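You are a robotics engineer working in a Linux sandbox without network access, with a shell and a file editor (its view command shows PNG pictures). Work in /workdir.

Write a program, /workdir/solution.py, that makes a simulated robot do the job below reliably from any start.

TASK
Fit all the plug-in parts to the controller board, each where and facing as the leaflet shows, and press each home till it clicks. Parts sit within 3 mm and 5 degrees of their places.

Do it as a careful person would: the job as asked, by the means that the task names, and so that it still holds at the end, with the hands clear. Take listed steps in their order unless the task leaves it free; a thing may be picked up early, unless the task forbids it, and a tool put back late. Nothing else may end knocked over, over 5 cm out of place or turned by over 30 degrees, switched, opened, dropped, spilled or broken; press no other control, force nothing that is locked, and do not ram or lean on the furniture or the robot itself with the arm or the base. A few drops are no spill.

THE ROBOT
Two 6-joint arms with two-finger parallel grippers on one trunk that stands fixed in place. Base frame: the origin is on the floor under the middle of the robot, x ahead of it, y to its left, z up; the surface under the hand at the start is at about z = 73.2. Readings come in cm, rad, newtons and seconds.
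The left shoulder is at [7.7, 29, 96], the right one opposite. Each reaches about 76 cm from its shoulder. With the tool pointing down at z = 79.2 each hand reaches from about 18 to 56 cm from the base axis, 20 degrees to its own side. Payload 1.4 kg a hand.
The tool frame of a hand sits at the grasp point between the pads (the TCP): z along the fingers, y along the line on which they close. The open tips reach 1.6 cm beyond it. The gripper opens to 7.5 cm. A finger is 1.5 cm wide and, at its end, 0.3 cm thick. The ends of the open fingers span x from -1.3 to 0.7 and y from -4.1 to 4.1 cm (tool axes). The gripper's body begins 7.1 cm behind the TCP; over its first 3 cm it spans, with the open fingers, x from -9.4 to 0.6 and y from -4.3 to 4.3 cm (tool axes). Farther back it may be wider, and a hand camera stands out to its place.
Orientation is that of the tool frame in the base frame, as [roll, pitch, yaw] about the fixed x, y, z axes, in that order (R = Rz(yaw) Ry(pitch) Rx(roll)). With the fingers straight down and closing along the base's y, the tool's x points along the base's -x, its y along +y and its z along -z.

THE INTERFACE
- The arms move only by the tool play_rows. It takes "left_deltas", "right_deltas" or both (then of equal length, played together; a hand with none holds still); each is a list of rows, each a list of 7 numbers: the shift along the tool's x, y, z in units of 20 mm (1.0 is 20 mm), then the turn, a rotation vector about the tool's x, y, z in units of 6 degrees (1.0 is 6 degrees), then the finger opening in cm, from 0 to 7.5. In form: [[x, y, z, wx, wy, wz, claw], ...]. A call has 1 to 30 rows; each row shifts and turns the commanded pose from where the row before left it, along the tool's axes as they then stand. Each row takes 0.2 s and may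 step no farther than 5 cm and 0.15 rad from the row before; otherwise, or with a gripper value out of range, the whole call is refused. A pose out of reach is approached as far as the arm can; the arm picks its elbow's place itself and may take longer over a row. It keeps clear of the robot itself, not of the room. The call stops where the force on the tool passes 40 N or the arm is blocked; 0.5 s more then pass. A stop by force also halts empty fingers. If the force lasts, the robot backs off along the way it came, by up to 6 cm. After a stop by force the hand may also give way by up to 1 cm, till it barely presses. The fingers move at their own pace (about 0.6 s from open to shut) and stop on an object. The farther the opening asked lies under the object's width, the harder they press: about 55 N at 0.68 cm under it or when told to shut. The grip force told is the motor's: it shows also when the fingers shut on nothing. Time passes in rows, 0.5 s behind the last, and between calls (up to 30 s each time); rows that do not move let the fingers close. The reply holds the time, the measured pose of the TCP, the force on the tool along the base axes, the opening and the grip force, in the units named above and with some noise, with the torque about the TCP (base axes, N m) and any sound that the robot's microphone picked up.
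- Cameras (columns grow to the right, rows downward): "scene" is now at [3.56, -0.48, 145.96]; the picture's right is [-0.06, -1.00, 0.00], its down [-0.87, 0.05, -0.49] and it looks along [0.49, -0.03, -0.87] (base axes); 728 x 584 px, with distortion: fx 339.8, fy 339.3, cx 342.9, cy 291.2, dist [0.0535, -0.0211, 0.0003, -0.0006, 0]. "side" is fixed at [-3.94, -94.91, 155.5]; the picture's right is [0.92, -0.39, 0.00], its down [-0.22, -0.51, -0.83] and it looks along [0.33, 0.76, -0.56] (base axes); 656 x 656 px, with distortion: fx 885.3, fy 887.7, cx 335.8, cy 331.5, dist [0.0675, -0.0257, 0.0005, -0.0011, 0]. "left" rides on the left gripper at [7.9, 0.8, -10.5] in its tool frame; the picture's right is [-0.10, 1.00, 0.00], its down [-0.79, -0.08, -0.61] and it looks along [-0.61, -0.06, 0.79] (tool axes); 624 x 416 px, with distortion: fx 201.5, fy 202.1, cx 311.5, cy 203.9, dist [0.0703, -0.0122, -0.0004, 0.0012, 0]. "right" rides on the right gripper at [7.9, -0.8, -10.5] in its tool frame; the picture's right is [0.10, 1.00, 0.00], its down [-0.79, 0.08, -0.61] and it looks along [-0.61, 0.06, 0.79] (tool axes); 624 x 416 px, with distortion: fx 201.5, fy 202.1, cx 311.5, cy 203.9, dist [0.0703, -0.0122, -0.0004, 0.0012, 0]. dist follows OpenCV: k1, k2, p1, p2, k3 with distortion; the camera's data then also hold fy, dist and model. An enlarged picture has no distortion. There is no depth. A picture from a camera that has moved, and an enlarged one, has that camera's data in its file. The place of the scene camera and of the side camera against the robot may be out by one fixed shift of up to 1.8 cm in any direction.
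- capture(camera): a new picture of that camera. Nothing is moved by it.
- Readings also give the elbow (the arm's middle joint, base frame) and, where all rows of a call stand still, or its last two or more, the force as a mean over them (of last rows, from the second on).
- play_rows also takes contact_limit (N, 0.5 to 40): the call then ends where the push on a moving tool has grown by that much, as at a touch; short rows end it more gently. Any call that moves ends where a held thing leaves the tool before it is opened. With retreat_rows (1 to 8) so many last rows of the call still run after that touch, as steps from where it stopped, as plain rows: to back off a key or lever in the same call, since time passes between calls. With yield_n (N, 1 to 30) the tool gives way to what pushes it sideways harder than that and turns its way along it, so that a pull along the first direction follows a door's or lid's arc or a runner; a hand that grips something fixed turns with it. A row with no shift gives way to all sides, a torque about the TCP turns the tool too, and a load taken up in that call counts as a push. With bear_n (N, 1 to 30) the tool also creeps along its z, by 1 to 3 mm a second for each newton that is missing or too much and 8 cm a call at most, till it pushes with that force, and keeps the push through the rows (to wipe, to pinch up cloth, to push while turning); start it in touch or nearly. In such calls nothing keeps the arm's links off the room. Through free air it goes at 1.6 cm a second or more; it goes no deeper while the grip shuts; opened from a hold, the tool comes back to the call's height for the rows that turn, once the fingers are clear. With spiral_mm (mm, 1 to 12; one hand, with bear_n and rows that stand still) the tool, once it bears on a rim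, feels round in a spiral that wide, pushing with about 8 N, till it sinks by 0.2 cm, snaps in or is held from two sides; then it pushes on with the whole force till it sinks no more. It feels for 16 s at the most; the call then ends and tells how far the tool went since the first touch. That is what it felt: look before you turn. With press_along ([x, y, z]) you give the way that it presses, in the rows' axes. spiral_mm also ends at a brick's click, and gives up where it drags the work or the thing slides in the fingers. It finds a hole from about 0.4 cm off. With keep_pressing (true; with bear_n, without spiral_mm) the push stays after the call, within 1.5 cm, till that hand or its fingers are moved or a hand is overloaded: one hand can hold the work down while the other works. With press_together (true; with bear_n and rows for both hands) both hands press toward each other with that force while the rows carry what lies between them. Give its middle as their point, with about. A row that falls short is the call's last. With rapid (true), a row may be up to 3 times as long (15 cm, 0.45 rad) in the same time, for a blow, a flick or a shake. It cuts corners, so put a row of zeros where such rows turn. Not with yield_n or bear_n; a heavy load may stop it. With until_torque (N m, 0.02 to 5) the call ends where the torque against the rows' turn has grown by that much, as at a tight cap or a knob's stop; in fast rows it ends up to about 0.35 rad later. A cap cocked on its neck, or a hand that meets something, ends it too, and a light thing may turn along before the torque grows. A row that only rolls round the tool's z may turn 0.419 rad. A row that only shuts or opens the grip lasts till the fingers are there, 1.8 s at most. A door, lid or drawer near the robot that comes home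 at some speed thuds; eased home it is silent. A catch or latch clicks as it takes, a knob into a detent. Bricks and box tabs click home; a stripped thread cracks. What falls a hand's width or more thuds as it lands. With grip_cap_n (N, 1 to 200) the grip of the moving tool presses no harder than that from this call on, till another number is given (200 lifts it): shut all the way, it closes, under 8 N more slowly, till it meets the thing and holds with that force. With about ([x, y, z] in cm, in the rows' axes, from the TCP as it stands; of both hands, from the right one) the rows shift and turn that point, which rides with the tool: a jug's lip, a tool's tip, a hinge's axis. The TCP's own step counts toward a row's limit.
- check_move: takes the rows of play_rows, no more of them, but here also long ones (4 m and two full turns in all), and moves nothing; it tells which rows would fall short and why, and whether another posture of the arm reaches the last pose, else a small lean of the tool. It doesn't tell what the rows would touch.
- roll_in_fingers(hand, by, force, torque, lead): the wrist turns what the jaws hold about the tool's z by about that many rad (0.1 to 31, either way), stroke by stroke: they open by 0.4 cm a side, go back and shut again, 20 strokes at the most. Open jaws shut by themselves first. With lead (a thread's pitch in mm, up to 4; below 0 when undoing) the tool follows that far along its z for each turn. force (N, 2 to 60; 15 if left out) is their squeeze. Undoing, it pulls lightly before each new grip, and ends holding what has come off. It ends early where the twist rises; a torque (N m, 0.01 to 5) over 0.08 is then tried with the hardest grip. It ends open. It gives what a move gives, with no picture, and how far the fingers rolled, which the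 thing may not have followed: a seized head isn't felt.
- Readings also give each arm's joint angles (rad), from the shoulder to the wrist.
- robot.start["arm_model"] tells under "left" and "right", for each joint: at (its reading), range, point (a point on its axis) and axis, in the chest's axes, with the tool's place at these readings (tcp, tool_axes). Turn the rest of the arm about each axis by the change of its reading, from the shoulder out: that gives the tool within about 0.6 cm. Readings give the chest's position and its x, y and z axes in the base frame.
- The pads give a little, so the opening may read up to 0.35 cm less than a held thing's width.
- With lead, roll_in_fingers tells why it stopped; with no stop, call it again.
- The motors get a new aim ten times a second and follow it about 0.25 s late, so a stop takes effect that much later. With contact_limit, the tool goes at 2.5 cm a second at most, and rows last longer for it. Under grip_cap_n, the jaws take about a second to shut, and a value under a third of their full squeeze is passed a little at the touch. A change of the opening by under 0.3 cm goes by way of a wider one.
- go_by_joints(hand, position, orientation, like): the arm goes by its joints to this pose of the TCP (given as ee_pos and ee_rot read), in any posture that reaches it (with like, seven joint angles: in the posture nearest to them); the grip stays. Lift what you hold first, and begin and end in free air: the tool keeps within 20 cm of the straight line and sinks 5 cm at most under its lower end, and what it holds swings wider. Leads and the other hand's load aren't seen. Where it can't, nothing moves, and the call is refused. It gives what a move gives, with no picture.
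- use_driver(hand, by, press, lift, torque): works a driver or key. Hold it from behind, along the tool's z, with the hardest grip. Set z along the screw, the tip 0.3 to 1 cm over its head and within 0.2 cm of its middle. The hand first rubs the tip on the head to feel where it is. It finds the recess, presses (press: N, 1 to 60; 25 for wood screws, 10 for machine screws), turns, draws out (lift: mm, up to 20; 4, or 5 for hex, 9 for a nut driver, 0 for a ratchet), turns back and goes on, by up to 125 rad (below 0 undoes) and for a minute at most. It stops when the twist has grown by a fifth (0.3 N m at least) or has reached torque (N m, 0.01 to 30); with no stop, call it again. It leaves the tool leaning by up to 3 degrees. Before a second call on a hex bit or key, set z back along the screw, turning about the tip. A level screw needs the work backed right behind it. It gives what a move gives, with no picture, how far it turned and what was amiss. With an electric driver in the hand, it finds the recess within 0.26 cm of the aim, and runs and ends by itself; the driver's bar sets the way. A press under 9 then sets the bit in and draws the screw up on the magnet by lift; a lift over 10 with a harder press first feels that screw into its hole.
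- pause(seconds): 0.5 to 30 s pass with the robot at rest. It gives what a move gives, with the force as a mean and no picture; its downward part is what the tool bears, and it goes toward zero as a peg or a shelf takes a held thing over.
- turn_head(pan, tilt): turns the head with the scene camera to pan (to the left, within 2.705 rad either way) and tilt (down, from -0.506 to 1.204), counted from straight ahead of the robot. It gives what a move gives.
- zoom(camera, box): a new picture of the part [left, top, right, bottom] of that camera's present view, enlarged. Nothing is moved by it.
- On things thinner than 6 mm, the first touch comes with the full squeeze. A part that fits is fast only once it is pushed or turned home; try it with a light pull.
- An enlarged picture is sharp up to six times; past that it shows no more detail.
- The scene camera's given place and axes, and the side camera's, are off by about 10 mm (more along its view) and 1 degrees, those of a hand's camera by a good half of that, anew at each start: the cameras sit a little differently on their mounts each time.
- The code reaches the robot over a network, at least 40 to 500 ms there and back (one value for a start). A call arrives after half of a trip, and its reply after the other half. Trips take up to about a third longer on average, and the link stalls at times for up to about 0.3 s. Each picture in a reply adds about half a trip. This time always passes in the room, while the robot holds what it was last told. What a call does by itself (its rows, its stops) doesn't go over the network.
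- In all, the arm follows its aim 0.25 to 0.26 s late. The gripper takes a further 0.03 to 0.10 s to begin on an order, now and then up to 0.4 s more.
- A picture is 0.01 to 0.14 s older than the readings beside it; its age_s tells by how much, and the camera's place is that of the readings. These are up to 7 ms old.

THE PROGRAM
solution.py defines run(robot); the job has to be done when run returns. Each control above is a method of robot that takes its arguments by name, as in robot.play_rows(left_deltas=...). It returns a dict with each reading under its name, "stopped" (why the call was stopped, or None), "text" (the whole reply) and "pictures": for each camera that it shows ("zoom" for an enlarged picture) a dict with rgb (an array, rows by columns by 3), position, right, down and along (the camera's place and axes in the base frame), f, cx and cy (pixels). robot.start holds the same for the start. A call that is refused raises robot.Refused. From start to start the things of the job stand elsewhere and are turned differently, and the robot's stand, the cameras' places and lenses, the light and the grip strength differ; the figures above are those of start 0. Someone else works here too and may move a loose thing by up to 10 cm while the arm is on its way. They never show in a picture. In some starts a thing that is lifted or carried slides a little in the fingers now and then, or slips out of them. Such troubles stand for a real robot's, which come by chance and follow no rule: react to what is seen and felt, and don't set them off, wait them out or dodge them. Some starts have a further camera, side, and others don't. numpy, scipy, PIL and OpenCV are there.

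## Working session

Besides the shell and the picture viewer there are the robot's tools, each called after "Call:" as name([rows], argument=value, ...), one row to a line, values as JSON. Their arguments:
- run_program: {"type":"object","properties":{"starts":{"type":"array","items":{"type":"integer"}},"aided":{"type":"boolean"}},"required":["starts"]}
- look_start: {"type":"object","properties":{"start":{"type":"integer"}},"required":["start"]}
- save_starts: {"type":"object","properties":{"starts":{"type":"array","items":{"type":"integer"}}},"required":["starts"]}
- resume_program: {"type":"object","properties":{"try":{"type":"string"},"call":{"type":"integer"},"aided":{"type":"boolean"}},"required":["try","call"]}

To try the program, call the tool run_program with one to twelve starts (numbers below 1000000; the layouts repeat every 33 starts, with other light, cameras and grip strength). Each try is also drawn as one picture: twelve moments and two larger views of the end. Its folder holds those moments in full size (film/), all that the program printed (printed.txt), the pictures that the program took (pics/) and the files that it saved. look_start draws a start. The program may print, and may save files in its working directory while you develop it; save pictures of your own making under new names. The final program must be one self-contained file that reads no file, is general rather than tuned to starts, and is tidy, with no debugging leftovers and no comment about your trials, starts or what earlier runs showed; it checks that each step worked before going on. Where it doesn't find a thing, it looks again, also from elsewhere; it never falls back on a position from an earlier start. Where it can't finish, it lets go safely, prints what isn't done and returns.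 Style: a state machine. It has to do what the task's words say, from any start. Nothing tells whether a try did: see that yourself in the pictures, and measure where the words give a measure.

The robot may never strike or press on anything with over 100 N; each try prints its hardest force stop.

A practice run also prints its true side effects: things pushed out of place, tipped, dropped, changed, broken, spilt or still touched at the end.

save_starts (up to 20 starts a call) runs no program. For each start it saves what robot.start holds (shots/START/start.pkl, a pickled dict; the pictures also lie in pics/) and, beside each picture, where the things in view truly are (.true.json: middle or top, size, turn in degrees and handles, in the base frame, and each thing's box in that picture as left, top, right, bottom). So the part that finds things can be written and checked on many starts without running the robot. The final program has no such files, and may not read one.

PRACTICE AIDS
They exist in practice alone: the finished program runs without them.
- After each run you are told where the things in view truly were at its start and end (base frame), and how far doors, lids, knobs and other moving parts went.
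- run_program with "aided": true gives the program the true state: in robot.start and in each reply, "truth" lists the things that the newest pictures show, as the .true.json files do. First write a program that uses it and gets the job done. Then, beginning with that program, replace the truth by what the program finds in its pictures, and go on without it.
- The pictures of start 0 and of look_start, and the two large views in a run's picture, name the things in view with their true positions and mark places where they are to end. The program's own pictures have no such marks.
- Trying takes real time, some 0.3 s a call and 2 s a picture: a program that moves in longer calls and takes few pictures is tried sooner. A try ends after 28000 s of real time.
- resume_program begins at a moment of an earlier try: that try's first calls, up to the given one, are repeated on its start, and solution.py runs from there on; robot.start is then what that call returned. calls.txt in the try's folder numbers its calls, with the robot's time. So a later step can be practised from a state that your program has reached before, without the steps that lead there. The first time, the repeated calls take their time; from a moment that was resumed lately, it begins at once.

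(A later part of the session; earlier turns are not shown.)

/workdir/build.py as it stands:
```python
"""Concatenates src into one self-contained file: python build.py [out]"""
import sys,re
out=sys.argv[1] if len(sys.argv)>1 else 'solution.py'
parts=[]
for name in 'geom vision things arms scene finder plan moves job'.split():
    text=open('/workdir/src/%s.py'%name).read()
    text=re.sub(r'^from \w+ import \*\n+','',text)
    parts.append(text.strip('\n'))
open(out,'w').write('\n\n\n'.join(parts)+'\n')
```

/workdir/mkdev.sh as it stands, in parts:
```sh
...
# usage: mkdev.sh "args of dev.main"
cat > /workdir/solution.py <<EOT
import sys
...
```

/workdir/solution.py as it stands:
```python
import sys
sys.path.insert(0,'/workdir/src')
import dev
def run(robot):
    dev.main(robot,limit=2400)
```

```bash
cd /workdir; cat src/job.py
```

```text
from moves import *

# ---------------------------------------------------------------- the job's states

class Job:
    """Each state does one step, checks it and gives the next state."""

    TRIES, STROKES = 18, 70

    def __init__(self, robot):
        self.robot = robot
        self.arms = [Arm(robot, hand) for hand in SIDE]
        self.arms[0].partner, self.arms[1].partner = self.arms[::-1]
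        self.loose = [Part(KINDS[name]) for _, name, _ in STEPS]
        self.fitted, self.given_up = {}, set()
        self.tries = [0] * len(STEPS)
        self.bench = self.calibration = self.board_model = self.head_view = None
        self.step = self.part = self.due = self.planner = self.plan = self.hold = self.seen = None
        self.gains = self.q = self.presses = None

    def run(self):
        state = self.begin
        while state is not None:
            try:
                state = state()
            except Trouble as trouble:
                print("Trying again:", trouble)
                state = self.recover

    # ------------------------------------------------------------ helpers

    def others(self, part):
        return [p for p in self.loose + list(self.fitted.values()) if p is not part and p.T is not None]

    def seats(self, step):
        seat = self.bench.board.T @ pose(None, STEPS[step][2])
        return [seat, seat @ pose(rz(math.pi))][:1 + KINDS[STEPS[step][1]].reversible]

    def step_of(self, part):
        """The first open step for a part's kind."""
        return next(k for k, step in enumerate(STEPS) if step[1] == part.kind.name and k not in self.fitted)

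    def planner_for(self, part, due, without=None):
        others = [p for p in self.others(part) if p is not without]
        return Planner(self.arms, self.bench, part, others, self.seats(self.step_of(part)), due)

    def travel(self, arm, goal, **options):
        held = self.hold if self.hold is not None and self.hold.arm is arm else None
        relief = self.bench.relief.with_things(self.others(self.hold and self.hold.part))
        if held:
            options["load"] = held.load
        travel(arm, relief, self.bench.table, goal, pace=1.2 if held else 1.8, **options)

    def parked(self, arm):
        return np.abs(arm.joints - PARK).max() < 0.2

    def park(self, arm):
        if not self.parked(arm):
            self.travel(arm, forward(arm.hand, PARK), rest=0)
        if arm.adrift and self.parked(arm):
            arm.jump(PARK)

    def over_board(self, part, margin):
        P = apply(inv(self.bench.board.T) @ part.T, part.model.points(*part.model.edge_points(0.5)[:2]))
        return bool(np.all(np.abs(P[:, :2]) < BOARD.hi[0, :2] + margin, axis=1).any())

    def stuck(self, part):
        """Whether a part reaches both over and under the board."""
        heights = apply(part.T, part.model.corners)[:, 2] - self.bench.board.T[2, 3]
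        return self.over_board(part, 0.1) and heights.min() < -0.5 and heights.max() > 0

    def rested(self, part, T):
        """A pose as a hand sees it, brought to the height of what the part lies on."""
        corners = apply(T, part.model.corners)
        gap, height = (corners[:, 2] - self.bench.relief.at(corners)).min(), corners[:, 2].min() - self.bench.table
        if abs(gap) > 0.55:
            in_the_open = self.bench.relief.at(corners, 0.3).max() < self.bench.table + 0.1
            gap = height if in_the_open else min(height, 0)
        return shifted(T, -UP * gap)

    def check_hold(self):
        hold, model = self.hold, self.part.model
        if not hold.see(hold.arm.look(apply(hold.T, model.centre), zoom_for(model, 15))):
            raise Trouble("the %s isn't in the fingers as it should be" % self.part.kind.name)

    def survey(self):
        """Take the head camera's enlarged picture of the bench and find the board in it."""
        for pan, tilt in ((0.0, 1.05), (0.0, 0.95), (0.25, 1.1), (-0.25, 1.1)):
            self.robot.turn_head(pan=pan, tilt=tilt)
            lens, tiles = self.robot.start["pictures"]["scene"], []
            half = np.array(lens["rgb"].shape[1::-1]) / SURVEY_F / 2
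            for middle in itertools.product((-0.6, -0.19, 0.22, 0.63), (-0.135, 0.2)):
                frame = np.concatenate([middle - half, middle + half]) * lens["f"] + [lens["cx"], lens["cy"]] * 2
                tiles.append(Picture.of(self.robot.zoom(camera="scene", box=frame.round().astype(int).tolist())["pictures"]["zoom"]))
            picture = stitch(tiles)
            board = find_board(picture) if self.head_view is None else self.board_again(picture)
            if board.support > 0.4:
                if self.head_view is None:
                    self.gains = white_gains(picture, board.T)
                picture.balance(self.gains)
                self.head_view = picture, board.T
                return True
        return False

    def board_again(self, picture):
        earlier, C = self.head_view
        return find_near(self.board_model, picture, inv(picture.T) @ earlier.T @ C, 12, prior=information(0.01, 0.5), pixels=4.0)

    # ------------------------------------------------------------ getting ready

    def begin(self):
        for arm in self.arms:
            arm.jump(PARK)
        if not self.survey():
            print("The board is not to be seen.")
            return self.finish
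        picture, C = self.head_view
        T = picture.T @ C
        board = pose(rz(math.atan2(T[1, 0], T[0, 0])), (*T[:2, 3], TABLE_GUESS + BOARD_HEIGHT))
        self.bench, self.board_model = Bench(picture, board @ inv(C), board), BOARD
        self.calibration = Calibration(self.arms, board)
        return self.calibrate

    def calibrate(self):
        """Learn each arm's errors from views of the board."""
        for arm in self.arms:
            good, gains = 0, []
            for k, view in enumerate(views_of(arm, self.bench.relief, self.bench.board.T[:3, 3], 27)):
                self.travel(arm, view, rest=2)
                picture = arm.look(None, 2.4)
                if k == 0:
                    arm.find_fingers([picture])
                    arm.add_fingers(picture)
                turns = (0,) if good > 1 else (0, -0.06, 0.06, -0.12, 0.12)
                got = find_near(BOARD, picture, inv(arm.camera()) @ self.calibration.board, 30 if good > 1 else 90, turns)
                if got.support > 0.5:
                    self.calibration.add(arm, picture, got)
                    gains.append(white_gains(picture, got.T))
                    good += 1
                if good == 4:
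                    break
            arm.gains = np.median([g for g in gains if g is not None] or [1.0], axis=0)
            self.park(arm)
        self.calibration.fix_board()
        picture, C = self.head_view
        self.bench = Bench(picture, self.calibration.board @ inv(C), self.calibration.board)
        return self.find_parts

    def look_around(self):
        for arm in self.arms:
            self.park(arm)
        self.survey()
        return self.find_parts

    def find_parts(self):
        """Keep the loose parts that still lie where they were, and search for the others."""
        picture, C = self.head_view
        sweep = Sweep(picture, self.bench.board.T @ inv(C), self.bench, list(self.fitted.values()), 85.0)
        for part in self.loose:
            if part.T is not None and not sweep.confirm(part):
                part.T = None
        missing = [part for part in self.loose if part.T is None]
        sweep.find(missing)
        for part in missing:
            part.T = part.T if part.T is None else self.rested(part, part.T)
        return self.choose

    def search(self):
        """Look over the bench from close by for a part that the head's camera hasn't found."""
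        self.tries[self.step] += 2
        part = next(p for p in self.loose if p.kind.name == STEPS[self.step][1])
        board, table = self.bench.board.T, self.bench.table
        places = [np.array([x, y, table]) for x, y in grid((26, board[1, 3] - 40), (63, board[1, 3] + 41), 18).reshape(-1, 2)]
        last = part.misses[-1][0] if part.misses else self.bench.foams[0].middle if self.bench.foams else board[:3, 3]
        while places:
            place = places.pop(int(np.argmin([np.linalg.norm(p - last) for p in places])))
            arm = self.arms[int(place[1] < 0)]
            for view in views_of(arm, self.bench.relief, place, 24)[:1]:
                self.park(arm.partner)
                self.travel(arm, view, claw=7.5, rest=2)
                sweep = Sweep(arm.look(place, 2.4), arm.camera(), self.bench, self.others(part), 26.0)
                if not sweep.find([part]) and part.score > Sweep.SURE:
                    part.T = self.rested(part, part.T)
                    return self.choose
                part.T = None
        part.patience += 2
        return self.look_around

    # ------------------------------------------------------------ choosing

    def choose(self):
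        """First clear the board of loose parts, then take the leaflet's next step."""
        open_steps = [k for k in range(len(STEPS)) if k not in self.fitted and k not in self.given_up]
        if not open_steps:
            return self.finish
        self.step = open_steps[0]
        name, kind, _ = STEPS[self.step]
        if self.tries[self.step] >= self.TRIES:
            self.given_up.add(self.step)
            return self.choose
        placed = [part for part in self.loose if part.T is not None]
        in_the_way = [part for part in placed if self.over_board(part, 0.5) and part.moves < 6]
        if in_the_way:
            self.part, self.due = max(in_the_way, key=lambda p: p.middle[2] - 9 * self.stuck(p) - 3 * p.moves), False
            self.part.moves += 1
            return self.approach
        parts = [part for part in placed if part.kind.name == kind]
        if not parts:
            return self.search
        self.part, self.due = min(parts, key=lambda p: self.planner_for(p, True).pick_up().cost), True
        return self.approach

    def plan_pick(self, ready=None):
        """The plan for the chosen part, liking the arm that is ready; if there is none, one for the part in its way."""
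        def bias(arm, grasps):
            tools, costs = self.part.T @ grasps.G, 0.0
            if self.stuck(self.part):
                off_centre = np.linalg.norm(apply(self.part.T, grasps.contact)[:, :2] - self.part.middle[:2], axis=1)
                costs = 8 * (1 + tools[:, 2, 2]) + 2 * off_centre + 2 * grasps.cost + 3 * (np.abs(arm.solve(tools)[:, 5]) > 1.6)
            views = tools[:, :3] @ np.append(CAMERA_PLACE - (0, 0, BACK_OFF), 1) - self.part.middle
            for eye in self.part.missed_from(self.part.middle):
                costs = costs + 5 * np.maximum(views @ unit(eye - self.part.middle) / np.linalg.norm(views, axis=1), 0) ** 12
            return costs + 1.5 * (ready is not None) * ((arm is not ready) | ~alike(tools, back(arm.tool, -BACK_OFF)))

        self.planner = self.planner_for(self.part, self.due)
        plan = self.planner.pick_up(bias)
        if plan.cost < np.inf:
            return plan
        near = [p for p in self.others(self.part) if p in self.loose and p.moves < 6]
        for blocker in sorted(near, key=lambda p: np.linalg.norm(p.middle - self.part.middle) - p.model.radius):
            if self.planner_for(self.part, self.due, blocker).pick_up().cost < np.inf:
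                planner = self.planner_for(blocker, False)
                plan = planner.pick_up()
                if plan.cost < np.inf:
                    self.part, self.due, self.planner = blocker, False, planner
                    blocker.moves += 1
                    return plan
        return self.planner.snatch()

    # ------------------------------------------------------------ picking up

    def approach(self):
        """Bring a hand before the part and look at it from there, till the grasp suits what is seen."""
        self.plan = self.plan_pick()
        for _ in range(4):
            if self.plan.cost == np.inf:
                self.part.misses.append((self.part.middle, self.part.middle + UP))
                self.part.T = None
                raise Trouble("no way to pick up the " + self.part.kind.name)
            part, arm, grasp = self.part, self.plan.arm, self.plan.grasp
            self.park(arm.partner)
            self.travel(arm, back(part.T @ grasp.G[0], BACK_OFF), claw=min(grasp.width[0] + 2.0, 7.5), rest=2)
            self.seen = locate(arm, part, self.bench, self.others(part))
            if self.seen is None:
                part.misses.append((part.middle, arm.camera()[:3, 3]))
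                part.T = self.plan = None
                raise Trouble("the %s isn't where it was" % part.kind.name)
            height = apply(self.rested(part, self.seen), part.model.centre)[2]
            self.seen = at_height(arm.camera(), self.seen, part.model.centre, height, 0.5)
            drift = (apply(self.seen, part.model.centre) - part.middle) * (1, 1, 0)
            unmoved = np.linalg.norm(drift) < 1.0 and angle_between(self.seen, part.T) < 0.3
            part.T = self.rested(part, shifted(self.seen, -drift * unmoved))
            self.plan = self.plan_pick(arm)
            if self.part is part and self.plan.arm is arm and alike(part.T @ self.plan.grasp.G, back(arm.tool, -BACK_OFF))[0]:
                return self.straddle
        raise Trouble("no steady view of the " + self.part.kind.name)

    def straddle(self):
        """Bring the open fingers round the part."""
        arm, grasp, relief = self.plan.arm, self.plan.grasp, self.planner.relief
        planned, tool = self.part.T @ grasp.G[0], self.seen @ grasp.G[0]
        if len(self.part.failed_grasps) < 4 and not arm.allows([arm.solve(back(tool, 2)), arm.solve(shifted(tool, -0.3 * UP))]):
            raise Trouble("the %s is out of reach this way" % self.part.kind.name)
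        claw = opening_for(relief, self.part.model, self.part.T, grasp.G[0], grasp.width[0])
        depth = TIP - apply(inv(grasp.G[0]), grasp.contact[0])[2]
        shallow = clearance(relief, planned[None], claw, TIP_POINTS, 0.0)[0] < 0.16 and depth < 0.3
        if shallow:
            claw = min(claw, grasp.width[0] + 1.3)
        self.come_down(back(tool, 2 * depth + 0.6), 0.12 if claw < grasp.width[0] + 1.1 else 0.25, claw)
        if shallow:
            return self.nestle
        arm.reach(tool, 0.15, pace=0.5)
        if (inv(arm.tool) @ tool)[2, 3] > depth + 0.25:
            raise Trouble("the fingers don't get round the " + self.part.kind.name)
        return self.grasp

    def come_down(self, tool, within, claw):
        """Reach a pose beside the part; from straight above where the fingers could land on something close by."""
        on_map = self.part.T @ inv(self.seen) @ tool
        rise = 0.4 - clearance(self.planner.relief, on_map[None], claw, TIP_POINTS, 1.3)[0]
        if rise > 0.5:
            self.plan.arm.reach(shifted(tool, min(rise, 2.5) * UP), 0.12, claw=claw)
        self.plan.arm.reach(tool, within, claw=claw, pace=0.6 if rise > 0.5 else 1.0)

    def nestle(self):
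        """Set the fingertips down beside a thin part, and shift them till the picture shows them at the right place."""
        def lowest(tool):
            return placed_points(tool[None], arm.claw, TIP_POINTS)[2].min()

        part, arm, grasp, tips = self.part, self.plan.arm, self.plan.grasp, pose(None, (0, 0, TIP))
        centre, planned = part.model.centre, part.T @ grasp.G[0]
        floor = max(lowest(planned) - max(clearance(self.planner.relief, planned[None], arm.claw, TIP_POINTS, 0.0)[0], 0), self.bench.table)
        for attempt, tolerance in enumerate((0.3, 0.3, 0.4) if self.plan.action in ("put", "drop") else (0.14, 0.14, 0.2, 0.3, 0.4)):
            if attempt:
                self.come_down(shifted(self.seen @ grasp.G[0], 0.6 * UP), 0.3, arm.claw)
            land(arm, tips, self.seen @ grasp.G[0] @ tips, 1.0)
            drift = (apply(self.seen, centre) - part.middle) * (1, 1, 0)
            picture, V = arm.look(apply(self.seen, centre), zoom_for(part.model, 14)), inv(arm.camera())
            picture.blockers += [(thing.model, V @ shifted(thing.T, drift)) for thing in [self.bench.board] + self.others(part)]
            got = find_near(part.model, picture, V @ self.seen, 25, prior=information(0.03, 0.2))
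            if got.support < 0.33:
                break
            seen, gap = arm.camera() @ got.T, lowest(arm.tool) - floor
            beside = abs((inv(seen @ grasp.G[0] @ tips) @ arm.tool @ tips)[1, 3]) < (arm.claw - grasp.width[0]) / 2
            if beside and gap > 0.7:
                raise Trouble("the fingers don't get down beside the " + part.kind.name)
            self.seen = at_height(arm.camera(), seen, centre, part.middle[2] + gap * (beside or gap < 0.3))
            if beside and abs((inv(self.seen @ grasp.G[0] @ tips) @ arm.tool @ tips)[0, 3]) < tolerance:
                break
        arm.push(arm.joints, apply(arm.tool, tips[:3, 3]), -0.5 * UP, 0)
        return self.grasp

    def grasp(self):
        part, arm, grasp = self.part, self.plan.arm, self.plan.grasp
        arm.shut(part.kind.squeeze(grasp.width[0]))
        if not (arm.holds(grasp.width[0]) or self.plan.action == "drop" and arm.width > 0.05):
            raise Trouble("the fingers missed the " + part.kind.name)
        self.hold = Hold(arm, part, grasp, self.seen)
        return self.loosen if self.stuck(part) else self.lift

    def lift(self):
        hold, arm, board = self.hold, self.hold.arm, self.bench.board.T
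        start = arm.tool
        if self.plan.action == "drop" and not hold.strokes and self.over_board(self.part, 0.3) and self.part.middle[2] < board[2, 3]:
            beyond = apply(inv(board), self.part.middle)[:2]
            k = int(np.argmax(np.abs(beyond) - BOARD.hi[0, :2]))
            arm.reach(shifted(start, 1.2 * np.sign(beyond[k]) * board[:3, k] + 0.3 * UP), pace=0.4)
        arm.reach(shifted(arm.tool, 3.5 * UP), pace=0.6)
        if arm.tool[2, 3] > start[2, 3] + 1.2:
            return self.put_down if self.plan.action == "drop" else self.inspect
        if self.over_board(self.part, 0.5) and hold.strokes < self.STROKES:
            return self.loosen
        arm.push(arm.joints, hold.T[:3, 3], 0 * UP, 1)
        self.part.T, self.hold = hold.T, None
        raise Trouble("the %s doesn't come up" % self.part.kind.name)

    def loosen(self):
        """Walk a part that is stuck in the board out over its edge, twisting it to and fro under a push."""
        hold, arm, board = self.hold, self.hold.arm, self.bench.board.T
        size = np.linalg.norm(self.part.model.high[:2])
        way = WayOut(self.planner.relief, board, size)
        tool, contact = arm.tool, apply(inv(hold.G), hold.grasp.contact[0])
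        start = here = apply(tool, contact)
        while hold.strokes < self.STROKES:
            q = arm.solve(shifted(turned(tool, UP * 0.33 * (-1) ** hold.strokes, start), (*(here - start)[:2], 0)))
            heading = board[:3, :3] @ way.heading(apply(inv(board), here))
            beyond = (np.abs(apply(inv(board), here)[:2]) - BOARD.hi[0, :2]).max()
            arm.push(q, here, 7 * heading + 8 * UP if beyond > 0 else 12 * heading)
            hold.strokes += 1
            before, here = here, apply(arm.tool, contact)
            if arm.width < 0.6 * hold.width:
                self.part.T = self.hold = None
                raise Trouble("the fingers have slipped off the " + self.part.kind.name)
            if here[2] > start[2] + 0.7 or np.linalg.norm(here - before) > 1.8 or beyond > size + 0.3:
                break
        return self.lift

    def inspect(self):
        """See how the part lies in the fingers."""
        self.check_hold()
        return self.decide

    def decide(self):
        hold = self.hold
        self.plan = self.planner.carry_on(hold.arm, hold.present_grasp, hold.lay)
        if self.plan.cost == np.inf or self.tries[self.step] >= self.TRIES:
            raise Trouble("no way on with the " + self.part.kind.name)
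        return {"fit": self.align, "put": self.put_down, "pass": self.meet}[self.plan.action]

    # ------------------------------------------------------------ putting down and passing on

    def put_down(self):
        hold, arm = self.hold, self.hold.arm
        tool = self.plan.T @ hold.G
        self.travel(arm, shifted(tool, 2 * UP))
        if arm.width < 0.25 * hold.width:
            raise Trouble("the %s has slipped" % self.part.kind.name)
        arm.reach(shifted(tool, -0.3 * UP), pace=0.35)
        self.part.T = self.rested(self.part, hold.T)
        self.let_go(arm, self.opening())
        self.tries[self.step] += 0.5 * self.due
        return self.choose

    def opening(self):
        """How far the fingers may open with the held part where it is planned to go."""
        return opening_for(self.planner.relief, self.part.model, self.plan.T, self.hold.G, self.hold.width + 0.1)

    def let_go(self, arm, claw):
        arm.play([arm.aim] * 4, np.linspace(arm.width + 0.35, claw, 4))
        self.hold = None
        arm.reach(back(arm.tool, 1.5), pace=0.4, rest=0)
        arm.reach(back(arm.tool, BACK_OFF - 1.5))

    def meet(self):
        """Hold the part out and bring the other hand before it."""
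        hold, giver, taker, taken = self.hold, self.plan.arm, self.plan.taker, self.plan.taken
        self.part.passes.append((self.plan.grasp.family[0], taken.family[0]))
        self.tries[self.step] += 0.3
        self.travel(giver, self.plan.T @ hold.G)
        self.check_hold()
        self.seen = hold.T
        if not taker.allows([taker.solve(back(self.seen @ taken.G[0], distance)) for distance in (10, BACK_OFF, 2, -0.6)]):
            return self.meet_otherwise
        self.travel(taker, back(self.seen @ taken.G[0], BACK_OFF), claw=min(taken.width[0] + TAKER_SPARE, 7.5), rest=2)
        return self.take

    def meet_otherwise(self):
        self.park(self.plan.taker)
        return self.decide

    def take(self):
        """Close in on the part by sight and grip it. Its distance is seen least well, so a further try varies that."""
        hold, taker, taken, model = self.hold, self.plan.taker, self.plan.taken, self.part.model
        depth, claw = TIP - apply(inv(taken.G[0]), taken.contact[0])[2], taker.claw
        for farther in (0.08, 0.4, -0.25):
            for reach, distance in ((1.2, 2 * depth + 0.7), (0.4, 0.0)):
                picture = taker.look(apply(self.seen, model.centre), zoom_for(model, 17))
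                got = passed_in(picture, inv(taker.camera()) @ self.seen, hold, reach)
                if got.support < 0.33:
                    break
                self.seen = taker.camera() @ shifted(got.T, farther * unit(apply(got.T, model.centre)))
                taker.reach(back(self.seen @ taken.G[0], distance), 0.15, pace=0.5)
            miss = apply(taker.tool, (0, 0, TIP)) - apply(self.seen @ taken.G[0], (0, 0, TIP))
            if got.support >= 0.33 and np.linalg.norm(miss) < 0.45:
                taker.shut(self.part.kind.squeeze(taken.width[0]))
                if taker.holds(taken.width[0], 0.15):
                    return self.hand_over
                taker.grip(claw)
            taker.reach(back(self.seen @ taken.G[0], 3.0), pace=0.6)
            self.check_hold()
        return self.meet_otherwise

    def hand_over(self):
        hold, giver = self.hold, self.plan.arm
        passed = Hold(self.plan.taker, self.part, self.plan.taken, self.seen)
        passed.lay = hold.lay
        self.let_go(giver, hold.width + GIVER_SPARE + 0.1)
        self.hold = passed
        self.park(giver)
        return self.inspect

    # ------------------------------------------------------------ fitting

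    def sight(self, reach):
        """Look at the held part and the board together, and note the pose of the part's seat as this arm sees it."""
        hold, arm, model = self.hold, self.hold.arm, self.part.model
        picture = arm.look((apply(hold.T, model.centre) + 2 * self.plan.T[:3, 3]) / 3, zoom_for(model, 16))
        if not hold.see(picture):
            raise Trouble("the %s has slipped" % self.part.kind.name)
        C = inv(arm.camera()) @ self.seen @ inv(self.plan.T) @ self.bench.board.T
        got = board_in(self.board_model, picture, C, apply(inv(self.bench.board.T), self.plan.T[:3, 3]), reach)
        if got.support < 0.3:
            raise Trouble("the board is hidden")
        self.seen = arm.camera() @ got.T @ inv(self.bench.board.T) @ self.plan.T

    def align(self):
        hold, arm, kind = self.hold, self.hold.arm, self.part.kind
        self.seen, self.presses = self.plan.T, 0
        if kind.squeeze(hold.width) < FULL_GRIP:
            arm.shut(FULL_GRIP)
        above = self.seen @ pose(None, UP * (kind.depth + 1.8))
        self.travel(arm, above @ hold.G, rest=2)
        if np.linalg.norm((hold.T - above)[:3, 3]) > 1.7:
            raise Trouble("the hand doesn't get over the socket")
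        self.sight(0.8)
        return self.set_on

    def set_on(self):
        """Set the pins lightly on the socket, again and again till the picture shows them in its mouth."""
        hold, arm, kind = self.hold, self.hold.arm, self.part.kind
        for attempt in range(10):
            if angle_between(hold.G, self.plan.grasp.G[0]) > 0.2:
                self.tries[self.step] += 1
                return self.decide
            rim, arm.sounds = self.seen @ pose(None, UP * kind.depth), ""
            arm.reach(shifted(rim, 0.5 * UP) @ hold.G, 0.35, pace=0.5)
            self.q = land(arm, inv(hold.G), rim, np.linalg.norm(kind.feet, axis=1).max())
            self.sight(0.4)
            if hold.touches(self.seen @ pose(None, UP * kind.depth)) > 0.35 or "snap" in arm.sounds:
                return self.press
            arm.reach(shifted(arm.tool, 1.0 * UP), pace=0.6, rest=0)
        raise Trouble("the %s doesn't find its socket" % kind.name)

    def press(self):
        """Press harder and harder till it clicks; the hardest only on a part that goes in."""
        hold, arm = self.hold, self.hold.arm
        start = arm.tool[2, 3]
        for force in (14, 19, 24, 29, 34, 38):
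            overloaded = arm.reply["stopped"] and "blocked" not in arm.reply["stopped"]
            if "snap" in arm.sounds or overloaded or force > 25 + 2 * self.tries[self.step] and arm.tool[2, 3] > start - 0.25:
                break
            arm.push(self.q, hold.T[:3, 3], -force * UP)
        if "snap" in arm.sounds and not arm.reply["stopped"]:
            arm.push(self.q, hold.T[:3, 3], -19 * UP)
        arm.push(arm.joints, hold.T[:3, 3], -1 * UP, 1)
        if "snap" in arm.sounds:
            self.let_go(arm, self.opening())
            return self.verify
        hold.weigh(1 - 0.9 * hold.centred)
        self.tries[self.step] += 0.5
        self.presses += 1
        if self.presses > 2:
            raise Trouble("the %s doesn't click" % self.part.kind.name)
        arm.reach(shifted(arm.tool, 1.5 * UP), pace=0.6)
        self.sight(0.4)
        return self.set_on

    def verify(self):
        """See that the part stays home, facing as it should, with the fingers off it."""
        part, arm, seat = self.part, self.plan.arm, inv(self.bench.board.T) @ self.plan.T
        picture = arm.look(self.seen[:3, 3], zoom_for(part.model, 19))
        C, fingers = inv(arm.camera()) @ self.seen, picture.blockers
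        picture.blockers = fingers + [(part.model, C)]
        board = board_in(self.board_model, picture, C @ inv(seat), seat[:3, 3], 0.4).T
        picture.blockers = fingers + [(self.board_model, board)]
        got = find_near(part.model, picture, board @ seat, 8, prior=information(0.03, 0.15))
        got = turned_round(part.kind, picture, got.T) or got
        off = inv(board @ seat) @ got.T
        part.T = self.plan.T @ off
        if got.support < 0.33 or np.linalg.norm(apply(off, part.kind.feet) - part.kind.feet, axis=1).max() > 0.42:
            raise Trouble("the %s isn't home" % part.kind.name)
        part.T = self.plan.T
        self.loose.remove(part)
        self.fitted[self.step] = part
        self.board_model = board_with([STEPS[k] for k in self.fitted])
        print("Fitted the %s (%s)." % (part.kind.name, STEPS[self.step][0]))
        return self.choose

    # ------------------------------------------------------------ trouble, and the end

    def recover(self):
        """Set down what is held, get the hands clear and look afresh."""
        self.tries[self.step] += 1
        if self.plan is not None and self.plan.arm is not None:
            self.part.failed_grasps.append((self.plan.arm, self.plan.grasp.family[0]))
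        if self.hold is not None and self.hold.arm.width < 0.05:
            self.hold = self.part.T = None
        for arm in self.arms:
            if not self.parked(arm) and (self.hold is None or self.hold.arm is not arm):
                arm.grip(min(max(arm.claw, arm.width + 0.7), 7.5))
                arm.reach(back(arm.tool, 3.5), pace=0.6)
                self.park(arm)
        if self.hold is not None:
            hold, arm = self.hold, self.hold.arm
            arm.reach(shifted(arm.tool, 2.5 * UP))
            self.plan = self.planner.set_down(arm, hold.present_grasp)
            if self.plan.cost < np.inf:
                self.put_down()
            else:
                self.let_go(arm, min(hold.width + 1.5, 7.5))
            self.part.T = None
        self.plan = None
        return self.look_around

    def finish(self):
        if self.bench is not None:
            for arm in self.arms:
                self.park(arm)
        for k, (name, kind, _) in enumerate(STEPS):
            if k not in self.fitted:
                print("Not done: the %s (%s)." % (kind, name))


def run(robot):
    Job(robot).run()
```

```bash
cd /workdir; python build.py; wc solution.py; python -m pyflakes solution.py 2>&1 | head; grep -n "open(\|pickle\|import " solution.py; cat > tmp/unused.py <<'EOF'
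import ast,sys,re,collections
src=open('/workdir/solution.py').read();t=ast.parse(src)
words=collections.Counter(re.findall(r'[A-Za-z_]\w*',re.sub(r'""".*?"""','',src,flags=re.S)))
for n in ast.walk(t):
    if isinstance(n,(ast.FunctionDef,ast.ClassDef)) and words[n.name]<2 and not n.name.startswith('__'): print('def',n.name,n.lineno)
    if isinstance(n,ast.Assign):
        for x in ast.walk(n):
            if isinstance(x,ast.Name) and isinstance(x.ctx,ast.Store) and words[x.id]<2: print('name',x.id,n.lineno)
            if isinstance(x,ast.Attribute) and isinstance(x.ctx,ast.Store) and words[x.attr]<2: print('attr',x.attr,n.lineno)
    if isinstance(n,ast.FunctionDef):
        loads={x.id for x in ast.walk(n) if isinstance(x,ast.Name) and isinstance(x.ctx,ast.Load)}
        for x in ast.walk(n):
            if isinstance(x,ast.Name) and isinstance(x.ctx,ast.Store) and x.id not in loads and x.id!='_': print('local',n.name,x.id,x.lineno)
        for a in n.args.args:
            if a.arg not in loads and a.arg not in('self','cls'): print('arg',n.name,a.arg)
names=collections.Counter(n.name for n in t.body if isinstance(n,(ast.FunctionDef,ast.ClassDef)))
print([k for k,v in names.items() if v>1])
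loadsattr={x.attr for x in ast.walk(t) if isinstance(x,ast.Attribute) and isinstance(x.ctx,ast.Load)}
print('stored only',{x.attr for x in ast.walk(t) if isinstance(x,ast.Attribute) and isinstance(x.ctx,ast.Store)}-loadsattr)
print(max(len(l) for l in src.splitlines()))
EOF
python tmp/unused.py; grep -n "#" solution.py | grep -v "# ---" | head -60
```

```text
  2842  18393 148163 solution.py
python3.13: No module named pyflakes
1:import functools
2:import itertools
3:import math
5:import cv2
6:import numpy as np
7:from scipy.spatial import ConvexHull
8:from scipy.spatial.transform import Rotation
local best score 1464
local choose name 2464
local set_on attempt 2748
attr faces 328
[]
stored only {'areas', 'place', 'faces'}
149
90:# The robot keeps these balls on the tool (x, y, z, radius) clear of its pedestal and of the arm's own column.
170:# Material: colour (RGB) of an upper face in ordinary light, darkest and brightest share of it that is to be expected.
476:# Axes of the board and of a fitted part: x to the right, y to the back, z up.
477:# The board's origin is the middle of its top; a part's is the middle of its pins' ends.
628:# The leaflet's steps in their order: the place's name, the part, and where its origin ends on the board.
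650:# Sections through a finger: z, the least and the greatest x, and its thickness behind the pad.
653:# The outline of a finger as the hand's own camera sees it.
731:# An arm's errors: joint offsets, play against the motor's pull, sag per N m, the camera's turn about the TCP, the TCP's shift.
2115:    # Turns (tool axes) and shifts along the line of sight: between pads that stay as they are, and in a new grip.
```

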